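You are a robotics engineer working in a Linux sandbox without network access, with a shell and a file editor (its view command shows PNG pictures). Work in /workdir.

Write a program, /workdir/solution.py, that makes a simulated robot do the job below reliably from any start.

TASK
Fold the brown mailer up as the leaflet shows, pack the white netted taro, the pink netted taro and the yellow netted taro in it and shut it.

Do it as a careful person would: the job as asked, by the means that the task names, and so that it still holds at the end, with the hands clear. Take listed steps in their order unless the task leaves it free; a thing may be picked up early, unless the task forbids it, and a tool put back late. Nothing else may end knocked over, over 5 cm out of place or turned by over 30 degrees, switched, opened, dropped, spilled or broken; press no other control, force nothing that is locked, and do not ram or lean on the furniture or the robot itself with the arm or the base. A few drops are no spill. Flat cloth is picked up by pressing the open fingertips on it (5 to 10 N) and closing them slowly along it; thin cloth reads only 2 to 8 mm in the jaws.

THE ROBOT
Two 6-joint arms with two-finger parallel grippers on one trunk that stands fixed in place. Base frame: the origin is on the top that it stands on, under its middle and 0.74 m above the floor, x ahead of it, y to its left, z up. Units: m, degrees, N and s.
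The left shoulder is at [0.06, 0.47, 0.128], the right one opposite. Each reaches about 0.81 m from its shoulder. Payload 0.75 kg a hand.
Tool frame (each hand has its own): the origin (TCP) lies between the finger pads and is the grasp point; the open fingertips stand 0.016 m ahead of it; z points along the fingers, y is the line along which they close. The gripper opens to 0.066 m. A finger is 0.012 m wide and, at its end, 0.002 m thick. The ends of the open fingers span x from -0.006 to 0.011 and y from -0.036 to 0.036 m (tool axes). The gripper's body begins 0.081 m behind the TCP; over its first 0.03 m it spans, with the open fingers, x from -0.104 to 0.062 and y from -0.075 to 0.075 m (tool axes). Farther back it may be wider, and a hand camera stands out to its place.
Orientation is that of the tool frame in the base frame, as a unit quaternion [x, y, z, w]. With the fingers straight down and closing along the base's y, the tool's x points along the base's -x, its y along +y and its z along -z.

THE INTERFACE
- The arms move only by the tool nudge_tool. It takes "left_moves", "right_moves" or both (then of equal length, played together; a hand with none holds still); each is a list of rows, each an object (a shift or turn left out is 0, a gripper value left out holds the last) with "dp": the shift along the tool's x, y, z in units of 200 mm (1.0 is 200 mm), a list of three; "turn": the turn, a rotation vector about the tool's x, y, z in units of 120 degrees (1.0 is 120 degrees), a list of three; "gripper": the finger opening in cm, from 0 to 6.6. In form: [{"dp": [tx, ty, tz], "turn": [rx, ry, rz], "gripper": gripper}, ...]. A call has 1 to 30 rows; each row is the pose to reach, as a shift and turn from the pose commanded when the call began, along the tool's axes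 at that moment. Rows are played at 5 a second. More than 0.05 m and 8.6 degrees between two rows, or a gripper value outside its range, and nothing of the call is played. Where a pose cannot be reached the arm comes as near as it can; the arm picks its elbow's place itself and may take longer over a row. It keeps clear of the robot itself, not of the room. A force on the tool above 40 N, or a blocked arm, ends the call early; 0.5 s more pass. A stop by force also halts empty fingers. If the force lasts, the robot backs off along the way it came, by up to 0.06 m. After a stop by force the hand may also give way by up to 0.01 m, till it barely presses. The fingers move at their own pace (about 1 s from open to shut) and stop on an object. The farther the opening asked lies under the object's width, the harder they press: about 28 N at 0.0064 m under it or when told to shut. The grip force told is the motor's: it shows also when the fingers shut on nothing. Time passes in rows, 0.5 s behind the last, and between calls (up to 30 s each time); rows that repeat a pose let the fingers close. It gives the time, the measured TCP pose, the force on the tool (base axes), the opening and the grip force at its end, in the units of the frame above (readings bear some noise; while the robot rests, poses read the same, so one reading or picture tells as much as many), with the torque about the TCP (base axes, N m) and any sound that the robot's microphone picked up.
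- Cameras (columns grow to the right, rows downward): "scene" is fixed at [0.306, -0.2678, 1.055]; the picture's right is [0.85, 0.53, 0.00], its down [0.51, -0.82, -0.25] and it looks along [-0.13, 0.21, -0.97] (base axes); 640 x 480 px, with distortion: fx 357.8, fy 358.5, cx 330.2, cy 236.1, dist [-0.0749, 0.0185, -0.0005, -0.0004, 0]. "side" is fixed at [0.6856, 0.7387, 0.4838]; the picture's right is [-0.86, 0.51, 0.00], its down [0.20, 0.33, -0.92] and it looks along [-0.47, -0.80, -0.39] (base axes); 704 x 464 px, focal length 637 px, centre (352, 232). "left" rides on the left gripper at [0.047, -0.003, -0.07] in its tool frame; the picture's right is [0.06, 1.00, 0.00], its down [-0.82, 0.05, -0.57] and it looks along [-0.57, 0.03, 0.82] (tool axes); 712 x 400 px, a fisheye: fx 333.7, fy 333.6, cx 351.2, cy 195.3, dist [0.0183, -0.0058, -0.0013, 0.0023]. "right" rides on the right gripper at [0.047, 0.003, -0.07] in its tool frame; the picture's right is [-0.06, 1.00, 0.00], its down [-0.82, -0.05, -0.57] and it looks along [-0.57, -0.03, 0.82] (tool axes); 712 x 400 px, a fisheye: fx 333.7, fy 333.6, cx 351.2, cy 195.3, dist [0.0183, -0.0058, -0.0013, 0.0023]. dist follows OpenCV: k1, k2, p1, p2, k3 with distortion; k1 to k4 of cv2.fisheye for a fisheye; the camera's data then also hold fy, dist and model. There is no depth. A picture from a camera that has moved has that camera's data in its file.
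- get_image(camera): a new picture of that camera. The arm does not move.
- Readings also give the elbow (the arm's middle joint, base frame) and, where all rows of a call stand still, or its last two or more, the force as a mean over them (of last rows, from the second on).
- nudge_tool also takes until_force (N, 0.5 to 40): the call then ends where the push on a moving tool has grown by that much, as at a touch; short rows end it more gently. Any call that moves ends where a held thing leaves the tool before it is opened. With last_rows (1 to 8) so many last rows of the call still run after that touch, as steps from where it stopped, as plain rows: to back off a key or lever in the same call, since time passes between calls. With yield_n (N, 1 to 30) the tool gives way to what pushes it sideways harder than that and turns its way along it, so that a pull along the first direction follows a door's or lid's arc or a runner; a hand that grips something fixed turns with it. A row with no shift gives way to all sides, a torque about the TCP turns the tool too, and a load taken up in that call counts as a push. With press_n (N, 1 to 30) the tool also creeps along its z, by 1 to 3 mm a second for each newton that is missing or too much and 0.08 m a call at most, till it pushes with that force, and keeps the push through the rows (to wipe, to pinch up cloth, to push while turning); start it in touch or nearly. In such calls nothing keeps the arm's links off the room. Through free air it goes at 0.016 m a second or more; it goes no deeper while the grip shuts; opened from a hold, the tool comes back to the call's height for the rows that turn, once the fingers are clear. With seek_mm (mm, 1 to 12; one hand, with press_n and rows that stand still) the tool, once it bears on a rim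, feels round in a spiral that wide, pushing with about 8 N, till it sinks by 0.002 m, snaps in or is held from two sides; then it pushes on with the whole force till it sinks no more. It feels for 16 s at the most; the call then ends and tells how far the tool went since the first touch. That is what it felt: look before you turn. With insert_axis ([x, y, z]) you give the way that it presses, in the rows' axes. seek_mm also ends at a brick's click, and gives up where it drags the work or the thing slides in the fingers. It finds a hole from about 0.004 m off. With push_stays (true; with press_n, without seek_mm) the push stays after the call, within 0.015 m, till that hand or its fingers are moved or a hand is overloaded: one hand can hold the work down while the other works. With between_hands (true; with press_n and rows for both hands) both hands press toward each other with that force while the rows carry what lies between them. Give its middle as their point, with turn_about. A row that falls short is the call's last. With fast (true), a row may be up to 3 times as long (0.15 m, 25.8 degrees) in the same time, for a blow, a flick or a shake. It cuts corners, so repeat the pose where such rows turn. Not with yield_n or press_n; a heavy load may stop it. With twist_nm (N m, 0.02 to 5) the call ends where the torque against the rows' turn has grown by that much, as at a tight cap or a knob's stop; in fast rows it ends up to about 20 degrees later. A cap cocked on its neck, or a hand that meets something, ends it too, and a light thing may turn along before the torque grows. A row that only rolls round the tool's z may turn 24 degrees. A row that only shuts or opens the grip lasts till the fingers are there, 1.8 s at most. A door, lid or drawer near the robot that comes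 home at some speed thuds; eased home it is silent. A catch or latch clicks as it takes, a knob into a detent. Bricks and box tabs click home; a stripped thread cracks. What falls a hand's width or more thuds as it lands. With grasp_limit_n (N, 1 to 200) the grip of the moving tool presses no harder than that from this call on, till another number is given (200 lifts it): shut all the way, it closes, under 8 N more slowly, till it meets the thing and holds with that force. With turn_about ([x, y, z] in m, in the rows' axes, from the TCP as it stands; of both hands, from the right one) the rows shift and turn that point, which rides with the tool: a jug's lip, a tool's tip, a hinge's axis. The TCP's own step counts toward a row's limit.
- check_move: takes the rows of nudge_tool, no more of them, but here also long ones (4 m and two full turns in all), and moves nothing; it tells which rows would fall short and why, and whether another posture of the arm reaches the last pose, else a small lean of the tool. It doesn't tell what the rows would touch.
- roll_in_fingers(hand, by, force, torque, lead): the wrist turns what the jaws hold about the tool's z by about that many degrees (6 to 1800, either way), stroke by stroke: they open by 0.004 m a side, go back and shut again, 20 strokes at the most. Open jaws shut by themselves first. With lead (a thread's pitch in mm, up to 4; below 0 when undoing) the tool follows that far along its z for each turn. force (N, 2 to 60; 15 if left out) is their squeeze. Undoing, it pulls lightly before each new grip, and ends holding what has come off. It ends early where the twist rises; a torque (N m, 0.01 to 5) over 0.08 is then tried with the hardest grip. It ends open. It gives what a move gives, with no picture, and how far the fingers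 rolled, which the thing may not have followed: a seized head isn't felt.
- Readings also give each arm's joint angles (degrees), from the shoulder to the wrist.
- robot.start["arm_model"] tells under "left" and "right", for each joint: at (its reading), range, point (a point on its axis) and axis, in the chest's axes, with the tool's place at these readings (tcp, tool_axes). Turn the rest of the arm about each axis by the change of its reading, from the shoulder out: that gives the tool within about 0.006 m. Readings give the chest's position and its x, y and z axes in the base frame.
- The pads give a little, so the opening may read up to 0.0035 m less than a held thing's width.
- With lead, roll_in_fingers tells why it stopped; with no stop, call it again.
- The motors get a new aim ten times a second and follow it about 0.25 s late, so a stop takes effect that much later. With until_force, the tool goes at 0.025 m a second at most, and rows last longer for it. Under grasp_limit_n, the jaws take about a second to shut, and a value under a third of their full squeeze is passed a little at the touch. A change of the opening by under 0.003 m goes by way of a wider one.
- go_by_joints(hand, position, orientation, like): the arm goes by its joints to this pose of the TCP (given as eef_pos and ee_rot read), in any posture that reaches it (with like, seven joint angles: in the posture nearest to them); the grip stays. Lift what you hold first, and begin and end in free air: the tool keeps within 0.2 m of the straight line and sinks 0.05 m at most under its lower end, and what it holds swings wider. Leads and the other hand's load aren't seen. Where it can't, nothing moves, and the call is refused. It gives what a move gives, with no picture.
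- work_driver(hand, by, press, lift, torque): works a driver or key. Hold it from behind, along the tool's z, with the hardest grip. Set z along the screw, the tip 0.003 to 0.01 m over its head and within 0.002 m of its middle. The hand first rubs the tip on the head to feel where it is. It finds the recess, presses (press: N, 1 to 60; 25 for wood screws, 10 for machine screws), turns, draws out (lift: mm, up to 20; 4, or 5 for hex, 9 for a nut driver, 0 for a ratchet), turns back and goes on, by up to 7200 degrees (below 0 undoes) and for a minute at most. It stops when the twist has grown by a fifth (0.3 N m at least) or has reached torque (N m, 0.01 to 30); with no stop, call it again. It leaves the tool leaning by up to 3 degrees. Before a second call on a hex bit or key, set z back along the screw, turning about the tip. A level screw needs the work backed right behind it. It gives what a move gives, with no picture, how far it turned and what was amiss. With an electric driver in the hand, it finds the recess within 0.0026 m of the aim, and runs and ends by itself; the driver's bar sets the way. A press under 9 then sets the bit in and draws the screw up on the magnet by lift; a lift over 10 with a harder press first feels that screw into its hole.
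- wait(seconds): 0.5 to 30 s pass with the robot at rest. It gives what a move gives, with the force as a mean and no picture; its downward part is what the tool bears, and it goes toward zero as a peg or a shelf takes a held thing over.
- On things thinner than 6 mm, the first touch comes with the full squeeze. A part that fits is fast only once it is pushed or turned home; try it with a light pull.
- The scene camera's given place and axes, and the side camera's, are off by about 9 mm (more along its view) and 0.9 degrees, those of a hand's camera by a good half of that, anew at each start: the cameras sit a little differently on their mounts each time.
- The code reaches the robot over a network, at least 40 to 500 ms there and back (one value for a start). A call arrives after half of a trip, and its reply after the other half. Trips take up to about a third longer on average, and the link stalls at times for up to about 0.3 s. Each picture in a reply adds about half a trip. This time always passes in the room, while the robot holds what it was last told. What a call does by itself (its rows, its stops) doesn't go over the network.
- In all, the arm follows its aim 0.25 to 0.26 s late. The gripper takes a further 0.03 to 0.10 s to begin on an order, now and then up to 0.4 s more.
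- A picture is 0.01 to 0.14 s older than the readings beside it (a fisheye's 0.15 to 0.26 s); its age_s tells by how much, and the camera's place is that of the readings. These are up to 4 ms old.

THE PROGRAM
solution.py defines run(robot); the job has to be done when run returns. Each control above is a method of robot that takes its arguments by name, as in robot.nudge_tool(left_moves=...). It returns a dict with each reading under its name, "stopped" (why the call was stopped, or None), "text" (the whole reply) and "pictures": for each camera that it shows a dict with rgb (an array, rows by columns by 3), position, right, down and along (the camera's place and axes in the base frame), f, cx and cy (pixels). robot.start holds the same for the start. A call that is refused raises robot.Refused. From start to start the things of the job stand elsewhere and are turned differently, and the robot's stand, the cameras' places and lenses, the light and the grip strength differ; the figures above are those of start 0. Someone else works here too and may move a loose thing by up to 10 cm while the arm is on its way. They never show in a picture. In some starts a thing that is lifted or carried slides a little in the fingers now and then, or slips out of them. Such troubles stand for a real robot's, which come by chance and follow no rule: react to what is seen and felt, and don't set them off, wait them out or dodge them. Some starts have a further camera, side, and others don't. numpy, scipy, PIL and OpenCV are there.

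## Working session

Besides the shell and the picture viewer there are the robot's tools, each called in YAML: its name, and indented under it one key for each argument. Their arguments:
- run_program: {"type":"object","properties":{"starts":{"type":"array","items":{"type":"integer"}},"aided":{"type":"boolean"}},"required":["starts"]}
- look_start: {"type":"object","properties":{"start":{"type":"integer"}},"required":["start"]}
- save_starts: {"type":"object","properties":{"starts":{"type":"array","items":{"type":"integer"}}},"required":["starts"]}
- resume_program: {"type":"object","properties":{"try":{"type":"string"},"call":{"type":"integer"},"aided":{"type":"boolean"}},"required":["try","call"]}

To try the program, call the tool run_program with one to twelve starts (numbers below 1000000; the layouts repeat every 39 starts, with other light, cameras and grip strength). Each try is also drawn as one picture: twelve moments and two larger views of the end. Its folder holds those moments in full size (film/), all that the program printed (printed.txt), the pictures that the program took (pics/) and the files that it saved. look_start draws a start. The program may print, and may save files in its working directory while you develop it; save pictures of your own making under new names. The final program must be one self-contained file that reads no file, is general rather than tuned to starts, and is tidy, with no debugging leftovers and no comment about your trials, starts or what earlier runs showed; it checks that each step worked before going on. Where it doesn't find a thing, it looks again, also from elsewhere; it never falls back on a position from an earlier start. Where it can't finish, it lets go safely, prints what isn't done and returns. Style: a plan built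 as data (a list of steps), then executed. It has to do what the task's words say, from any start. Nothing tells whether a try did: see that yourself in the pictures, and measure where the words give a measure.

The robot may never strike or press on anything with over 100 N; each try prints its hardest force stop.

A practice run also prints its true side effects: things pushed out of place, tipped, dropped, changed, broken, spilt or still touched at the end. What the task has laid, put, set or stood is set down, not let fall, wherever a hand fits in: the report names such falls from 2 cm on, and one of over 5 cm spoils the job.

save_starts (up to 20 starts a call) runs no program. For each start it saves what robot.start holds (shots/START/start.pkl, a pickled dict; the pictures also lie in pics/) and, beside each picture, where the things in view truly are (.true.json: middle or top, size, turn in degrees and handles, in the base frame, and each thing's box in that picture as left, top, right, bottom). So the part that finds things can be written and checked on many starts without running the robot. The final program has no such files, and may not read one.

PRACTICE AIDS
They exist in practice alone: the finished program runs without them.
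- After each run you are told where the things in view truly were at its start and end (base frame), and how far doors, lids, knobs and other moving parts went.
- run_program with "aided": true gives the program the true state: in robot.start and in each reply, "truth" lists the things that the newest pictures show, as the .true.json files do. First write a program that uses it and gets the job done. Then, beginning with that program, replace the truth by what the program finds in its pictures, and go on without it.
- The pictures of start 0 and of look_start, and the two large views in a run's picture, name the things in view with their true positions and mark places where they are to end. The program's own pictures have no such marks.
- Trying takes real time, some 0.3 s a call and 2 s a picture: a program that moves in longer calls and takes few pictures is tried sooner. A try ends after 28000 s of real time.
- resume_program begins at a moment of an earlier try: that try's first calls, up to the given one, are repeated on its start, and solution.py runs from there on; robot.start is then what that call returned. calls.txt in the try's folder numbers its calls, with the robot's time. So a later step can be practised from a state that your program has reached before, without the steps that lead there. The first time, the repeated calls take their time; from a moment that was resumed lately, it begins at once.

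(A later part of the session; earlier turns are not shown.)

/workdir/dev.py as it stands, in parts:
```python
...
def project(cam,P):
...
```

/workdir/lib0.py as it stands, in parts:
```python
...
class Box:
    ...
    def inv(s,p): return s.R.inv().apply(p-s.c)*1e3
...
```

View /workdir/v/a.png

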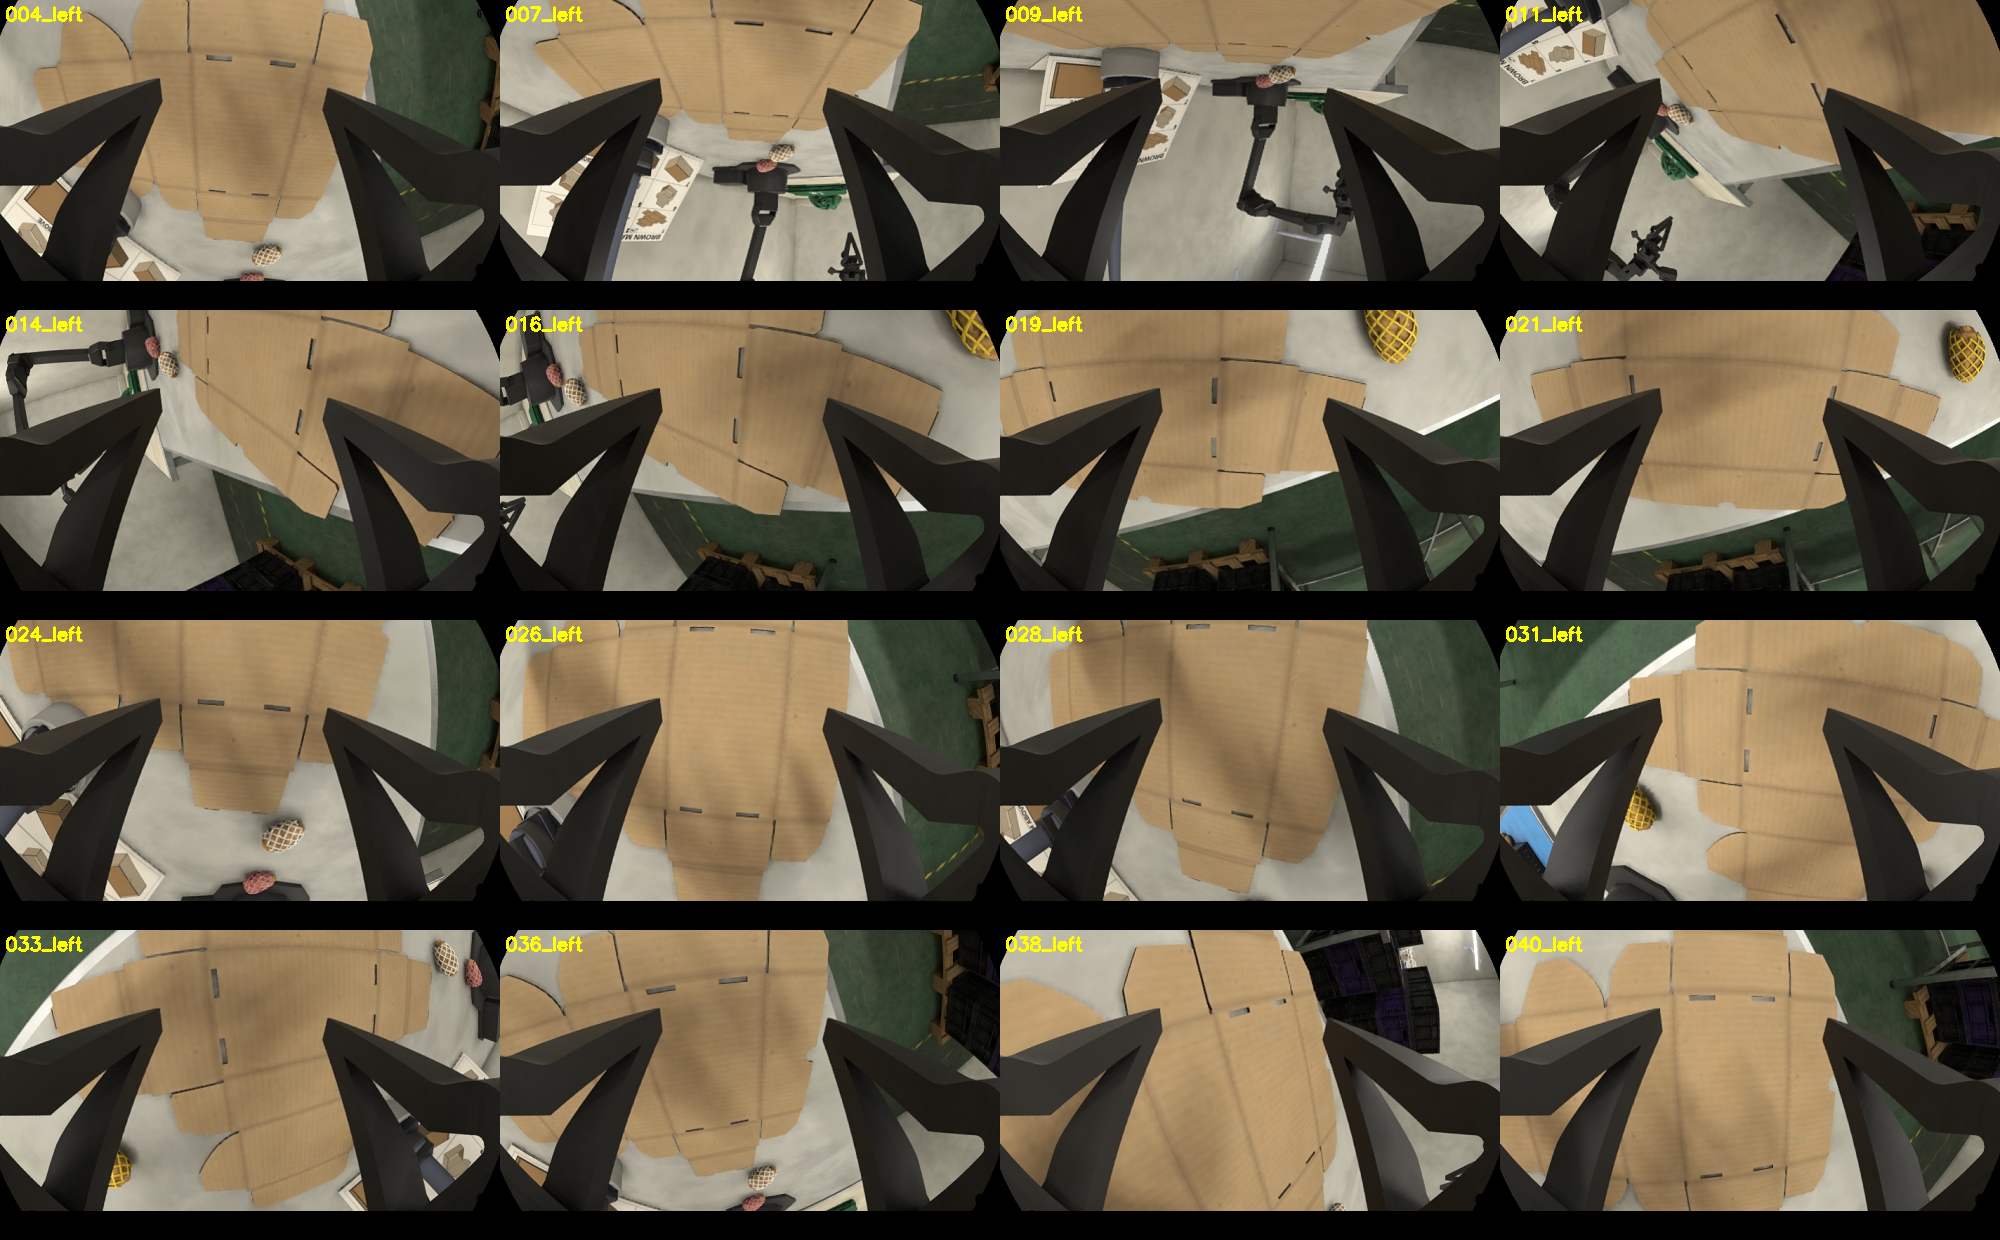

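```bash
cd /workdir; python3 -c "
import pickle,numpy as np
for s in (6,1,33):
  st,data=pickle.load(open(f'runs/006_start{s}/cal.pkl','rb'))
  base=set(st.keys())
  for i,(h,l,r) in enumerate(data):
    ex={k:v for k,v in l.items() if k not in base and 'mean' not in k and 'allow' not in k}
    if ex: print(s,i,h,ex,l[(h or 'left')+'_joint angles'])
print(data[3][2].keys(), data[3][2]['pictures'].keys())
"; grep -n "err" runs/006_start6/printed.txt | head -40 | grep " l tip" | cut -c1-110
```

```text
6 10 left {'left hand out of reach, approached as far as the arm can': 'row 1 (row 1: the arm is stretched; short by 0.011 m and 5.0 degrees)'} [72.1, 57.6, 0.0, 14.9, -0.8, 109.0, -21.3]
6 13 left {'left hand out of reach, approached as far as the arm can': 'row 3 (row 3: joint 6 at its end (1 is at the shoulder); short by 0.011 m and 6.0 degrees)'} [53.3, 19.5, 0.0, 110.3, 55.5, 30.0, -174.5]
6 15 left {'left hand out of reach, approached as far as the arm can': "row 6 (row 6: the arm would meet the robot's body; short by 0.003 m and 1.0 degrees)"} [92.9, 34.0, 0.0, 82.3, -36.6, 72.2, 12.3]
6 26 right {'right hand out of reach, approached as far as the arm can': 'row 2 (row 2: the arm is stretched; short by 0.007 m and 3.0 degrees)'} [70.5, 56.7, 0.0, 17.0, -3.6, 115.5, -17.9]
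6 29 right {'right hand out of reach, approached as far as the arm can': 'row 4 (row 4: joint 6 at its end (1 is at the shoulder); short by 0.01 m and 6.0 degrees)'} [50.7, 9.2, 0.0, 122.9, 57.5, 26.2, -174.7]
1 11 left {'left hand out of reach, approached as far as the arm can': 'row 3 (row 3: joint 5 at its end (1 is at the shoulder); short by 0.014 m and 5.0 degrees)'} [62.5, 59.4, 0.0, 13.6, -4.5, 125.4, -57.3]
1 13 left {'left hand out of reach, approached as far as the arm can': 'row 5 (row 5: joint 6 at its end (1 is at the shoulder); short by 0.012 m and 6.0 degrees)'} [49.4, 6.0, 0.0, 106.2, 16.4, 49.5, -174.9]
1 21 right {'right hand out of reach, approached as far as the arm can': 'row 3 (row 3: joint 6 at its end (1 is at the shoulder); short by 0.004 m and 8.0 degrees)'} [83.1, -3.8, 0.0, 138.3, -93.6, 15.6, 175.5]
1 24 right {'right hand out of reach, approached as far as the arm can': 'row 3 (row 3: the arm is stretched; short by 0.006 m and 0.0 degrees)'} [84.8, 60.6, 0.0, 18.0, -15.8, 112.0, 94.3]
1 25 right {'right hand out of reach, approached as far as the arm can': 'row 1 (row 1: the arm is stretched; short by 0.004 m and 4.0 degrees)'} [84.6, 62.8, 0.0, 13.4, -16.1, 114.1, 89.8]
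1 27 right {'right hand out of reach, approached as far as the arm can': "row 4 (row 4: the arm would meet the robot's body; short by 0.017 m and 7.0 degrees)"} [92.9, 26.3, 0.0, 83.9, -9.0, 63.3, 105.0]
1 28 right {'right hand out of reach, approached as far as the arm can': "row 1 (row 1: the arm would meet the robot's body; short by 0.003 m and 6.0 degrees)"} [92.9, 26.2, 0.0, 84.1, -8.4, 63.5, 103.3]
1 29 right {'right hand out of reach, approached as far as the arm can': 'row 4 (row 4: the arm is stretched; short by 0.004 m and 2.0 degrees)'} [87.6, 63.6, 0.0, 18.0, -4.9, 118.3, 94.2]
1 30 right {'right hand out of reach, approached as far as the arm can': 'row 11 (row 11: joint 6 at its end (1 is at the shoulder); short by 0.001 m and 3.0 degrees)'} [87.4, 43.0, 0.0, 57.5, -4.1, 86.8, 174.9]
33 13 left {'left hand out of reach, approached as far as the arm can': 'row 6 (row 6: joint 6 at its end (1 is at the shoulder); short by 0.012 m and 7.0 degrees)'} [36.8, -12.2, 0.0, 138.7, 49.9, 37.1, -175.1]
33 25 right {'right hand out of reach, approached as far as the arm can': 'row 5 (row 5: the arm is stretched; short by 0.004 m and 3.0 degrees)'} [76.0, 58.1, 0.0, 14.3, -0.4, 108.0, 36.9]
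33 26 right {'right hand out of reach, approached as far as the arm can': 'row 1 (row 1: the arm is stretched; short by 0.006 m and 3.0 degrees)'} [75.7, 58.1, 0.0, 14.1, 1.3, 110.5, 36.8]
33 29 right {'right hand out of reach, approached as far as the arm can': "row 3 (row 3: the arm would meet the robot's body; short by 0.014 m and 8.0 degrees)"} [91.5, 14.9, 0.0, 113.1, -50.1, 38.8, -1.0]
33 31 right {'right hand out of reach, approached as far as the arm can': 'row 5 (row 5: joint 2 at its end (1 is at the shoulder); short by 0.025 m and 8.0 degrees)'} [89.9, 65.0, 0.0, 17.8, -18.1, 112.5, 44.7]
dict_keys(['stopped', 'text', 'taken', 'truth', 'pictures']) dict_keys(['left'])
2:      l tip [113.3   0.6 129.9] err [ 3.3  0.6 -0.1] aerr [-0.   0.2  0.6] F [ 5.4  3.1 -1.7] g 0.0659
5:      l tip [148.7  31.6 101.4] err [-1.3  1.5  1.4] aerr [ 0.1  0.3 -0.4] F [-4.3 -3.  -0.4] g 0.0659
8:      l tip [126.5  30.4  76.4] err [-3.4  0.4  6.2] aerr [-0.3  0.8 -0.3] F [-1.3 -0.3  2.6] g 0.0659
11:      l tip [134.5  31.1  75.4] err [ 4.4  1.1 -4.5] aerr [ 0.3 -0.4  0.2] F [ 0.5 -0.2 -3.9] g 0.0659
14:      l tip [137.1  30.6  85.8] err [-2.8  0.6  5.6] aerr [-1.2  1.  -0.8] F [-1.1  0.1  2. ] g 0.0659
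17:      l tip [143.6  31.2  80.7] err [3.7 1.3 0.6] aerr [-0.2  0.5  0.1] F [ 4.4  2.3 -0.7] g 0.0659
20:      l tip [114.7  59.4 112.8] err [ 4.8 -0.5  2.8] aerr [-0.4  0.3 -0.1] F [ 5.   1.5 -0.7] g 0.0659
23:      l tip [  3.4  58.8 113. ] err [ 3.5 -1.1  3. ] aerr [-0.3  0.1 -0.1] F [ 7.4  2.1 -1.4] g 0.0659
26:      l tip [-60.1   3.2 111.9] err [-0.1  3.3  1.9] aerr [-0.3  0.2 -0.1] F [10.4  4.4 -2.2] g 0.0659
29:      l tip [-56.2   2.6 113.8] err [-50.1  22.7 -13.7] aerr [-0.2 23.5 -0.1] F [ 4.7  2.7 -0.2] g 0.0659
32:      l tip [-13.3 -62.3  66. ] err [-67.4  17.9 -34.1] aerr [-0.7 24.   0.3] F [-0.7 -0.6  2.2] g 0.0659
35:      l tip [ 30.4 -63.4  47.9] err [-63.4  16.4 -63.4] aerr [ 0.5 23.1  0.5] F [-6.6 -5.1 -1. ] g 0.0659
38:      l tip [ 34.5 -40.8  31.7] err [-106.6  -10.9  -47.2] aerr [ 0.3 -5.6 -0.4] F [-5.5 -3.2 -1.8] g 0.065
41:      l tip [ 39.3 -41.1  37.4] err [-102.   -11.2  -42.1] aerr [ 0.1 -5.  -0.2] F [ 5.2  3.5 -0.1] g 0.065
44:      l tip [-1.1 82.9 34. ] err [-102.1  -17.2  -46.2] aerr [ 0.4 -4.6 -0.3] F [ 6.8 -0.9  0.5] g 0.0659
47:      l tip [  5.  -14.6  84.1] err [-106.3  -14.8  -46.2] aerr [ 0.4 -4.6  0.5] F [ 9.2  4.3 -1.1] g 0.065
50:      l tip [297.1 -80.8 176.7] err [-117.   -17.1  -27.4] aerr [ 1.2 -3.8 -0.7] F [-3.  -4.4  1.2] g 0.065
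53:      l tip [297.1 -80.6 176.9] err [-117.   -16.9  -27.2] aerr [ 1.2 -4.  -0.7] F [-2.6 -3.8  0.5] g 0.065
56:      l tip [297.3 -80.5 176.9] err [-116.8  -16.8  -27.2] aerr [ 1.2 -4.  -0.7] F [-2.3 -3.4  0.7] g 0.065
59:      l tip [297.5 -80.4 176.9] err [-116.6  -16.7  -27.2] aerr [ 1.2 -4.  -0.7] F [-2.4 -3.1  0.3] g 0.065
```

```bash
cd /workdir; cat > fit0.py <<'E'
import numpy as np,cv2,pickle
from dev import project
from scipy.spatial.transform import Rotation as Rot
from scipy.ndimage import map_coordinates
half=[(10,-119.5),(128,-119.5),(146,-104),(146,-59),None,(168,-56.5),(168,-53.5),(230,-53.5),(230,53.5),(168,53.5),(168,56.5),None,(146,59),(146,104),(128,119.5),(95,119.5),None,(140,190),(140,212),(87,222),(82,230),(82,275),None,(70,288),(0,288)]
def segs():
    S=[]
    for a,b in zip(half[:-1],half[1:]):
        if a and b: S.append((a,b))
    S+=[((98,-56.5),(146,-56.5)),((146,-59),(100,-59)),((146,56.5),(98,56.5)),((100,59),(146,59))]
    for v0,v1 in ((18,42),(-42,-18)):
        S+=[((90,v0),(90,v1)),((95,v1),(95,v0))]
    S+=[((-b[0],b[1]),(-a[0],a[1])) for a,b in S]
    return S
def samples(S,step=4):
    P=[];T=[]
    for a,b in S:
        a=np.array(a,float);b=np.array(b,float);L=np.linalg.norm(b-a)
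        if L<6: continue
        n=max(1,int(L/step))
        for i in range(n): P.append([*(a+(b-a)*(i+.5)/n),3.1]);T.append([*((b-a)/L),0])
    return np.array(P)/1e3,np.array(T)
def camof(cam,p,R):
    c=dict(cam); M=R.as_matrix(); c.update(position=p,right=M[:,0],down=M[:,1],along=M[:,2]); return c
def camR(cam): return Rot.from_matrix(np.stack([cam['right'],cam['down'],cam['along']],1))
def fit(cam,p,R,P,T,ranges=(40,30,20,12,8,5,4,3),dbg=None):
    rgb=cam['rgb'].astype(np.float32); C=cv2.GaussianBlur(rgb[...,0]-rgb[...,2],(0,0),0.8)
    dark=cv2.morphologyEx((rgb.max(2)<75).astype(np.uint8),cv2.MORPH_OPEN,np.ones((9,9),np.uint8)); dark=cv2.dilate(dark,np.ones((7,7),np.uint8))
    H,W=C.shape; N=np.stack([T[:,1],-T[:,0],T[:,2]],1); p0,R0=p.copy(),R
    for rg in ranges:
        c=camof(cam,p,R); x=project(c,P); t=project(c,P+T*1e-3)-x; o=project(c,P+N*1e-3)-x
        n=np.stack([t[:,1],-t[:,0]],1); n/=np.linalg.norm(n,axis=1)[:,None]; n*=np.sign((n*o).sum(1))[:,None]
        k=np.arange(-rg-1,rg+1.1,0.5); X=x[:,None]+k[None,:,None]*n[:,None]
        v=map_coordinates(C,[X[...,1],X[...,0]],order=1,mode='nearest'); bad=map_coordinates(dark,[X[...,1],X[...,0]],order=0,cval=1)
        g=(v[:,:-4]-v[:,4:])*(bad[:,2:-2]==0); kk=k[2:-2]
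        j=np.argmax(g*np.exp(-0.5*(kk/rg)**2),1); I=np.arange(len(P)); ok=(g[I,j]>14)&(j>0)&(j<len(kk)-1)
        j=np.clip(j,1,len(kk)-2); den=g[I,j-1]-2*g[I,j]+g[I,j+1]; d=kk[j]+0.5*np.clip(0.5*(g[I,j-1]-g[I,j+1])/np.where(den<-1e-6,den,-1e9),-1,1)
        tgt=x+d[:,None]*n
        for it in range(4):
            x1=project(camof(cam,p,R),P); e=((tgt-x1)*n).sum(1); J=[]
            for a in range(6):
                dd=np.zeros(6);dd[a]=1e-5
                J.append(((project(camof(cam,p+dd[:3],Rot.from_rotvec(dd[3:])*R),P)-x1)*n).sum(1)/1e-5)
            J=np.array(J).T; sc=max(0.7,rg/4); w=ok/(1+(e/sc)**2)/sc**2
            Hs=J.T@(J*w[:,None]); pr=np.diag([1/0.01**2]*3+[1/0.06**2]*3)
            dx=np.linalg.solve(Hs+pr,J.T@(w*e)-pr@np.r_[p-p0,(R*R0.inv()).as_rotvec()]); p=p+dx[:3];R=Rot.from_rotvec(dx[3:])*R
    good=ok&(abs(e)<1.5)
    if dbg is not None:
        im=cam['rgb'][...,::-1].copy()
        for a,gd in zip(x1,good):
            if 0<=a[0]<W and 0<=a[1]<H: cv2.circle(im,tuple(np.round(a).astype(int)),1,(0,255,0) if gd else (0,0,255),-1)
        dbg.append(im)
    return p,R,good.sum(),ok.sum(),np.sqrt(np.diag(np.linalg.inv(Hs+pr)))
def boxpose(tr):
    F={'':(0,0),' front wall':(0,-87.9),' back wall':(0,88.1),' left inner wall':(-199.3,0),' right inner wall':(199.3,0),' left wall top':(-164.8,0),' right wall top':(164.8,0),' left outer wall':(-130,0),' right outer wall':(130,0),' left front ear':(-120,-86.7),' right front ear':(120,-86.7),' left back ear':(-120,86.7),' right back ear':(120,86.7)}
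    a=[];b=[]
    for t in tr:
        k=t['name'][12:]
        if t['name'].startswith('brown') and k in F: a.append(complex(*F[k])/1e3);b.append(complex(*t['centre'][:2]))
    a=np.array(a);b=np.array(b); r=((b-b.mean())*np.conj(a-a.mean())).sum(); r/=abs(r); c=b.mean()-r*a.mean()
    return np.array([c.real,c.imag,0]),Rot.from_rotvec([0,0,np.angle(r)])
if __name__=='__main__':
    P,T=samples(segs()); out=[];dbg=[]
    for s in (6,1,33):
        st,data=pickle.load(open(f'runs/006_start{s}/cal.pkl','rb'))
        c,RB=boxpose({t['name']:t for d in data for t in d[2]['truth']}.values())
        for h,l,r in data[1:]:
            cam=r['pictures'][h]; p0=RB.inv().apply(cam['position']-c); R0=RB.inv()*camR(cam)
            p,R,ng,no,sg=fit(cam,p0,R0,P,T,dbg=dbg)
            print(s,h,ng,no,np.round(RB.apply(p-p0)*1e3,1),np.round(np.degrees(RB.apply((R*R0.inv()).as_rotvec())),1),np.round(sg[:3]*1e3,1))
            out.append((s,h,l,cam,p,R,ng,no,sg,c,RB))
    pickle.dump(out,open('fit0.pkl','wb'))
    cv2.imwrite('v/a.png',np.vstack([np.hstack(dbg[i:i+3]) for i in range(0,9,3)]))
E
python3 fit0.py | head -64
```

```text
6 left 216 311 [ 4.2 -0.4  0.5] [ 0.1 -0.7 -3. ] [0.2 0.3 0.3]
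6 left 167 197 [ 3.7  0.5 -2. ] [ 0.4 -2.  -2.9] [0.2 0.2 0.2]
6 left 207 211 [-4.8  4.7 -1.4] [ 1.4 -2.7 -2.1] [0.2 0.3 0.2]
6 left 153 188 [-0.7  4.8 -2.6] [ 0.8 -2.6 -2.8] [0.1 0.2 0.2]
6 left 146 181 [-4.3  4.  -5.3] [ 0.8 -2.6 -2.6] [0.1 0.3 0.3]
6 left 166 203 [-1.4  3.3 -2.3] [ 0. -2. -3.] [0.2 0.4 0.3]
6 left 150 190 [-2.   1.7  0.1] [-0.4 -1.2 -3.2] [0.3 0.6 0.4]
6 left 144 170 [-4.7  1.2 -0.4] [-0.5 -1.9 -2.9] [0.4 0.3 0.2]
6 left 125 182 [ 4.2 -2.5  0.4] [-0.1 -0.4 -2.9] [0.4 0.5 0.3]
6 left 132 177 [ 2.9 -2.4  0.4] [-0.  -0.5 -2.7] [0.4 0.6 0.3]
6 left 142 160 [-0.5  0.1  1.3] [ 0.2 -2.3 -2. ] [0.9 0.6 1.1]
6 left 153 165 [-2.6 -5.   4.5] [ 0.8 -2.5 -3. ] [0.3 0.1 0.2]
6 left 135 154 [-3.7 -2.7  3.8] [ 1.  -2.9 -2.7] [0.2 0.1 0.4]
6 left 85 100 [-11.   19.   38.3] [ 5.4 -0.1 -0.1] [1.2 1.4 1. ]
6 left 91 111 [-4.8  2.4 14.7] [ 2.5 -0.5 -3.7] [0.7 0.6 0.9]
6 left 134 155 [ 2.4 -4.1 -2.4] [-0.3 -1.1 -3.7] [0.3 1.  0.5]
6 right 224 294 [-12.5   8.3   0.4] [ 1.1 -4.2  3.6] [0.2 0.4 0.3]
6 right 165 195 [-6.9  3.  -2. ] [ 0.5 -5.1  3.2] [0.2 0.3 0.2]
6 right 77 124 [-25.9  -2.    7.3] [-4.6  1.5 -3.3] [0.4 0.8 0.5]
6 right 150 178 [-9.1  0.5 -0.8] [-2.  -5.6  2.5] [0.2 0.3 0.2]
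6 right 163 201 [-11.9   0.1  -4.7] [-3.8 -4.8  2.5] [0.1 0.3 0.3]
6 right 181 212 [-6.1  7.9  0.7] [ 0.1 -5.1  3.4] [0.2 0.4 0.3]
6 right 147 189 [-8.2 13.7 -2.6] [ 1.2 -4.4  4.1] [0.3 0.4 0.3]
6 right 131 152 [-11.9  15.6  -4.2] [ 1.2 -5.2  3.6] [0.4 0.6 0.3]
6 right 125 172 [-15.5  11.3  -0.6] [ 1.3 -4.1  2.9] [0.4 0.6 0.3]
6 right 121 172 [-13.3  11.3  -3.7] [ 1.7 -3.2  2.7] [0.4 0.6 0.3]
6 right 78 113 [-10.4  -6.6  20.8] [-2.8 -2.5  0.4] [0.8 0.6 1.1]
6 right 160 191 [-7.1  3.8  5.1] [ 0.2 -4.4  4. ] [0.3 0.2 0.3]
6 right 164 201 [-8.3 -0.6 -3. ] [-1.3 -5.1  3.5] [0.1 0.1 0.2]
6 right 131 153 [-10.    4.9  -0.4] [ 0.5 -5.   4. ] [0.1 0.6 0.5]
6 right 111 127 [-17.5   4.5   7.5] [-0.4 -1.4  6.5] [0.8 0.7 1. ]
6 right 142 179 [-10.2  10.9  -3. ] [ 1.5 -3.7  4.1] [0.4 1.  0.5]
1 left 243 285 [-1.1  1.5 -0. ] [0.1 1.5 0.8] [0.2 0.4 0.3]
1 left 217 243 [-2.5 -0.9  3.8] [-1.3  1.5  0.7] [0.2 0.3 0.2]
1 left 193 200 [2.8 1.2 7.6] [-2.2  1.2  0.9] [1.  1.5 0.5]
1 left 162 185 [ 8.8 -4.4  2.6] [-1.3  1.5  0.2] [0.3 0.5 0.6]
1 left 173 201 [ 8.1 -3.2 -2.1] [-1.8  0.9  0.6] [0.2 0.2 0.3]
1 left 184 227 [ 9.6 -0.  -1.6] [-0.7  1.9  0.2] [0.1 0.2 0.3]
1 left 155 199 [12.   4.6 -1.6] [0.5 2.1 0.5] [0.3 0.3 0.4]
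1 left 146 194 [13.3  5.5 -0.5] [0.8 1.9 0.4] [0.4 0.3 0.2]
1 left 136 186 [ 7.  -2.5 -2.1] [ 0.9  2.4 -0.3] [0.4 0.5 0.3]
1 left 182 233 [ 1.9 -0.7 -1.8] [1.3 1.3 0.5] [0.5 0.3 0.2]
1 left 207 251 [ 1.8  3.4 -1.1] [1.5 1.3 0.2] [0.3 0.3 0.3]
1 left 161 237 [-0.2 13.1 -5.7] [-0.   2.1  1.1] [0.4 0.4 0.2]
1 left 222 290 [-1.   7.3 -5.6] [0.1 2.4 0.2] [0.2 0.2 0.2]
1 left 234 303 [ 3.8  0.1 -3.9] [0.1 2.2 0.6] [0.2 0.2 0.2]
1 left 141 148 [10.7  2.6 -0.7] [0.4 0.  1.8] [0.5 0.3 0.5]
1 left 176 221 [10.9  5.3 -6. ] [0.  2.6 1.2] [0.4 0.4 0.2]
1 right 222 297 [ 1.9 -8.1  0.4] [-0.1  1.3 -2.5] [0.2 0.3 0.3]
1 right 194 248 [ 3.5 -8.  -3.4] [ 0.2  1.8 -3. ] [0.2 0.2 0.2]
1 right 224 236 [ 3.  -3.6 -1.1] [ 2.   1.3 -3.2] [0.3 0.5 0.3]
1 right 180 211 [ 5.7 -3.4 -1. ] [ 0.5  1.4 -3.5] [0.1 0.3 0.2]
1 right 179 203 [4.3 0.  0.1] [ 0.9  1.6 -4.2] [0.2 0.6 0.3]
1 right 184 219 [ 4.  -4.5 -0.8] [-0.2  1.5 -3.2] [0.2 0.4 0.2]
1 right 148 180 [ 2.1 -3.9  0.9] [-0.5  0.6 -2.9] [0.3 0.2 0.3]
1 right 158 192 [ 2.4 -4.2  0.3] [-0.8  0.6 -2.5] [0.4 0.2 0.2]
1 right 162 195 [ 2.  -2.   0.3] [-0.8  0.5 -2.6] [0.4 0.2 0.2]
1 right 102 144 [-0.8 -1.9  2.3] [-1.5  0.4 -2.1] [0.4 0.3 0.2]
1 right 135 160 [-0.7 -0.2  0.9] [-1.5  1.  -3.2] [0.4 0.3 0.3]
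1 right 146 165 [ 0.9 -4.   1.7] [-1.3  1.1 -2.8] [0.4 0.4 0.3]
1 right 158 187 [ 0.7 -0.3  2. ] [-0.2 -0.  -2.5] [0.5 0.3 0.3]
1 right 90 98 [ 1.9  2.8 -0.2] [-1.5  0.9 -1.9] [0.2 0.4 0.3]
1 right 107 113 [ 6.6 -3.3 -0.7] [-1.4  3.3 -2.4] [0.3 0.7 0.5]
1 right 106 135 [ 7.9 -0.9 -1. ] [-1.3  2.5 -3. ] [0.3 0.4 0.5]
```

View /workdir/v/a.png

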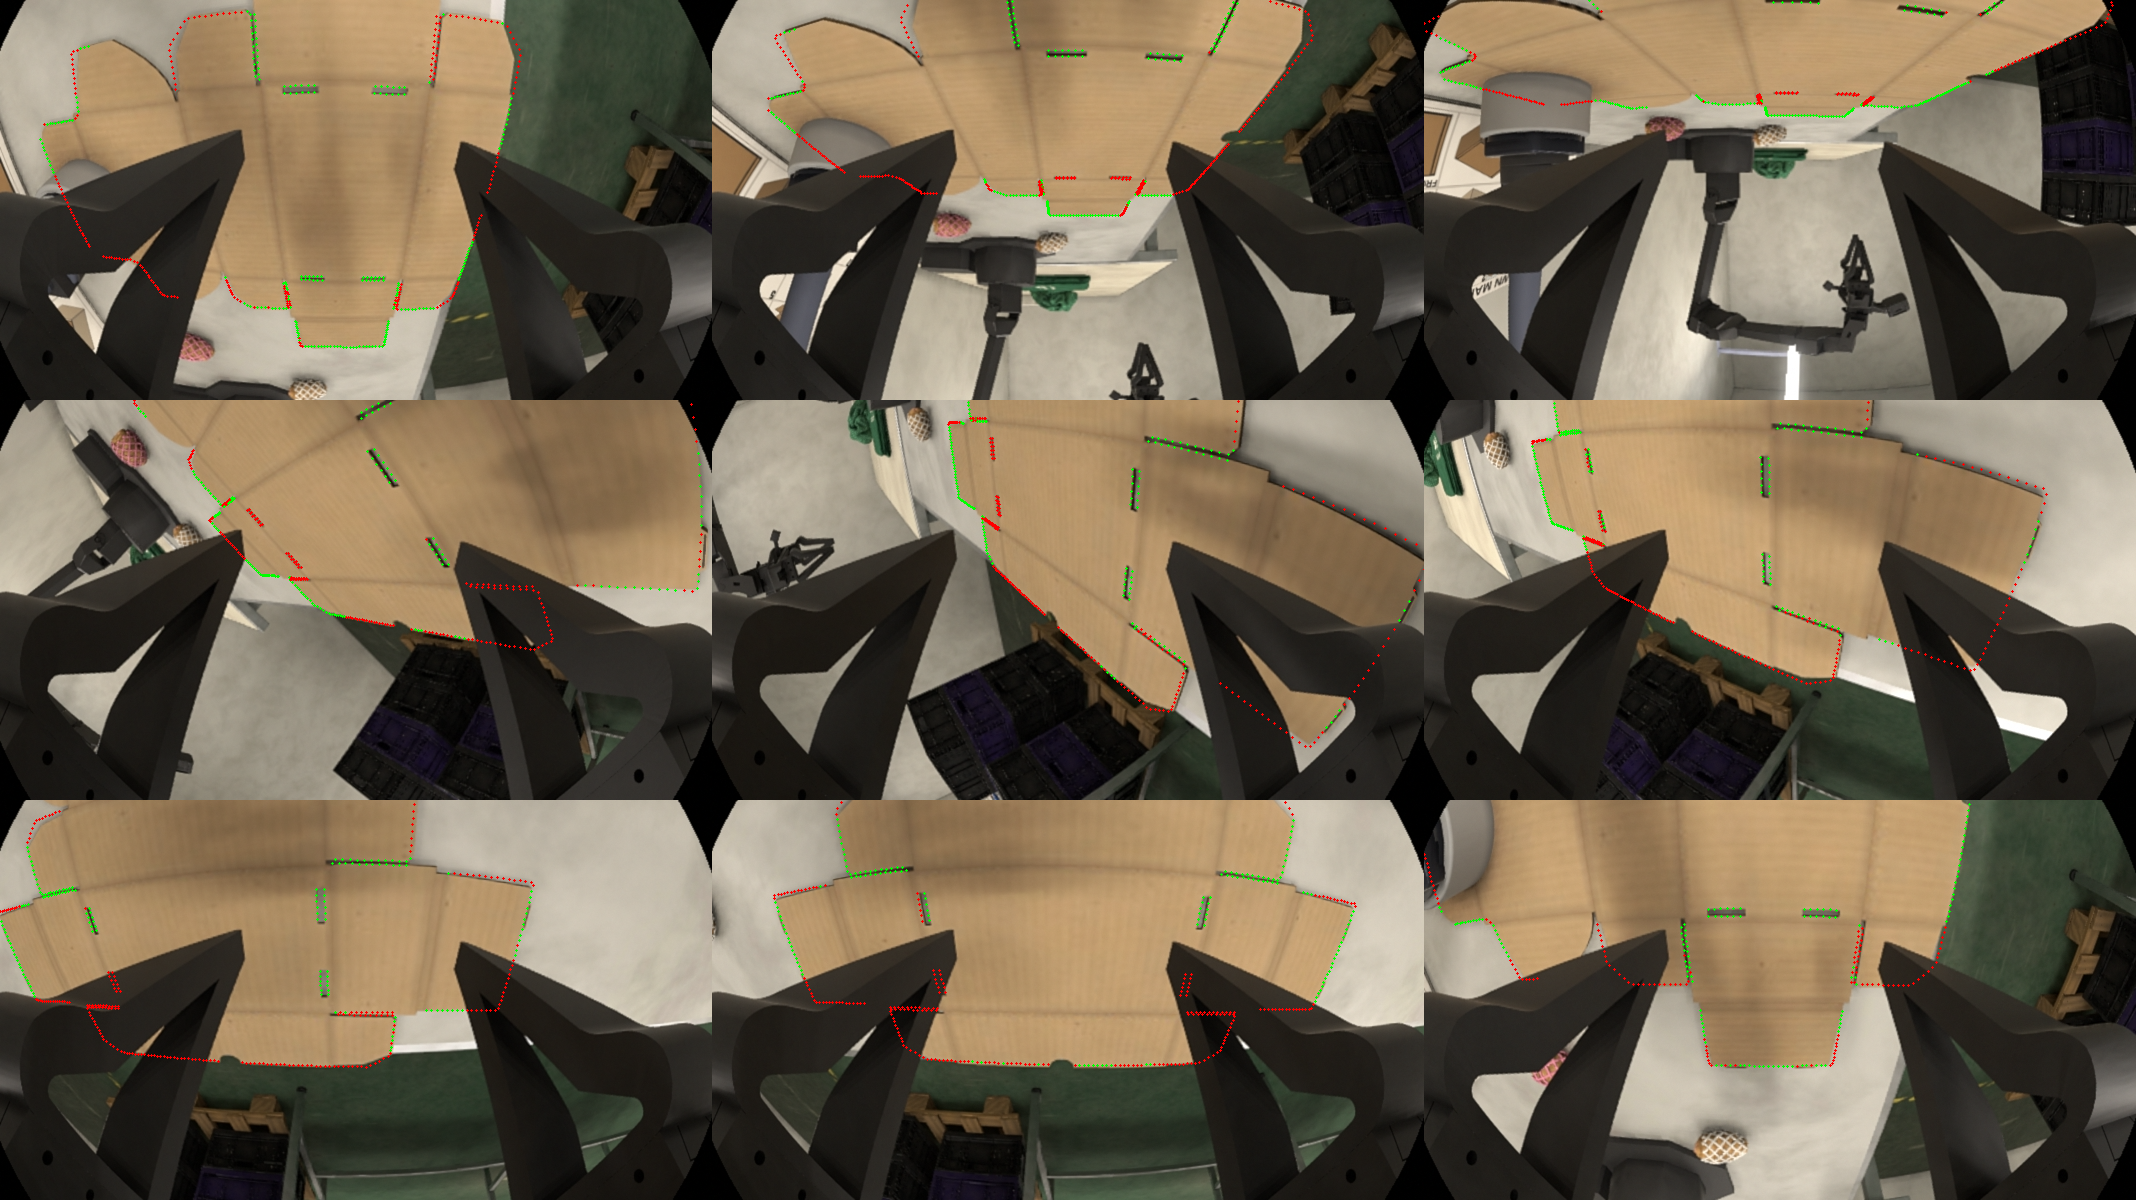

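```bash
cd /workdir; cat > mos.py <<'E'
import numpy as np,cv2,pickle,sys
from dev import project
from fit0 import camof
out=pickle.load(open('fit0.pkl','rb'))
res=0.25
u,v=np.meshgrid(np.arange(0,245,res),np.arange(300,-130,-res))
acc=np.zeros(u.shape+(3,));ws=np.zeros(u.shape)
for s,h,l,cam,p,R,ng,no,sg,c,RB in out:
    if ng<140 or ng<0.72*no or sg[:3].max()>6e-4: continue
    dark=cv2.morphologyEx((cam['rgb'].max(2)<85).astype(np.uint8),cv2.MORPH_OPEN,np.ones((11,11),np.uint8)); dark=cv2.dilate(dark,np.ones((9,9),np.uint8))
    for m in (1,-1):
        P=np.stack([m*u,v,u*0+3.1],-1)/1e3
        px=project(camof(cam,p,R),P).astype(np.float32)
        im=cv2.remap(cam['rgb'],px[...,0],px[...,1],cv2.INTER_CUBIC); ok=cv2.remap(1-dark,px[...,0],px[...,1],cv2.INTER_NEAREST)
        d=np.linalg.norm(P-p,axis=-1); w=ok*(p[2]/d**2)**4
        acc+=im*w[...,None];ws+=w
im=(acc/(ws[...,None]+1e-9)).astype(np.uint8)[...,::-1].copy()
cv2.imwrite('v/mos.png',im)
for a in range(0,245,10):
    for b in range(-130,300,10): cv2.circle(im,(int(a/res),int((300-b)/res)),2 if a%50==0 and b%50==0 else 1,(255,0,0),-1)
for a in range(0,245,20): cv2.putText(im,str(a),(int(a/res),15),0,0.5,(0,0,255))
for b in range(-120,300,20): cv2.putText(im,str(b),(0,int((300-b)/res)),0,0.5,(0,0,255))
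cv2.imwrite('v/a.png',im)
E
python3 mos.py
```

```text
(no output)
```

View /workdir/v/a.png

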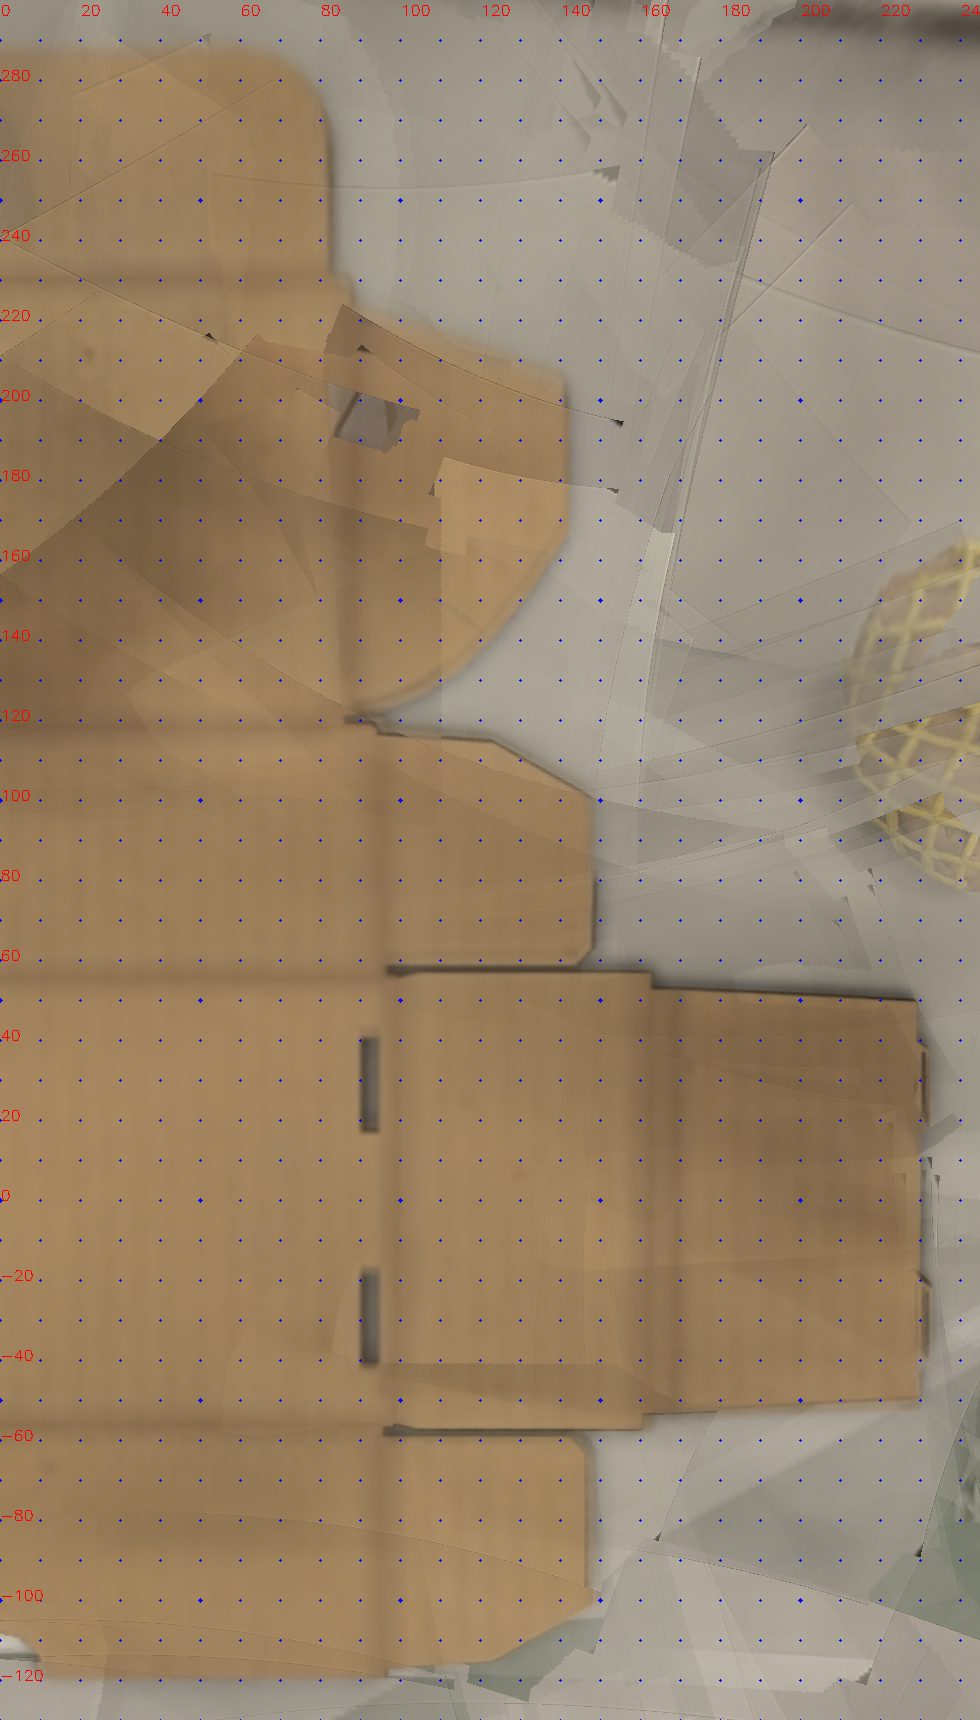

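```bash
cd /workdir; python3 - <<'E'
s=open('fit0.py').read()
import re
a=s.index('half=[');b=s.index('def samples')
s=s[:a]+'''half=[(10,-119),(95,-119),None,(95,-117.5),(123,-115.5),(148,-100.5),(148,-63),(144,-59),(99,-59),None,(102,-57.2),(161.5,-57.2),None,(162,-53.4),(229.5,-50.3),None,(229.7,-17),(229.7,17),None,(229.5,50.3),(162,53.4),None,(161.5,57.2),(102,57.2),None,
(99,59),(144,59),(148,63),(148,100.5),(123,115.5),(95,117.5),None,(100,124.5),(112,131.5),(122,141),(132,153),(141.5,166.5),(141.5,207),(89,224),None,(82,232),(82,268),None,(62,287),(0,287)]
def segs():
    S=[]
    for a,b in zip(half[:-1],half[1:]):
        if a and b: S.append((a,b))
    for v0,v1 in ((18,40.5),(-40.5,-18)):
        S+=[((89.5,v0),(89.5,v1)),((94,v1),(94,v0))]
    S+=[((-b[0],b[1]),(-a[0],a[1])) for a,b in S]
    return S
'''+s[b:]
open('fit0.py','w').write(s)
E
python3 fit0.py > f.txt; awk '{a+=$3;b+=$4} END {print a,b}' f.txt; python3 mos.py
```

```text
18912 19736
```

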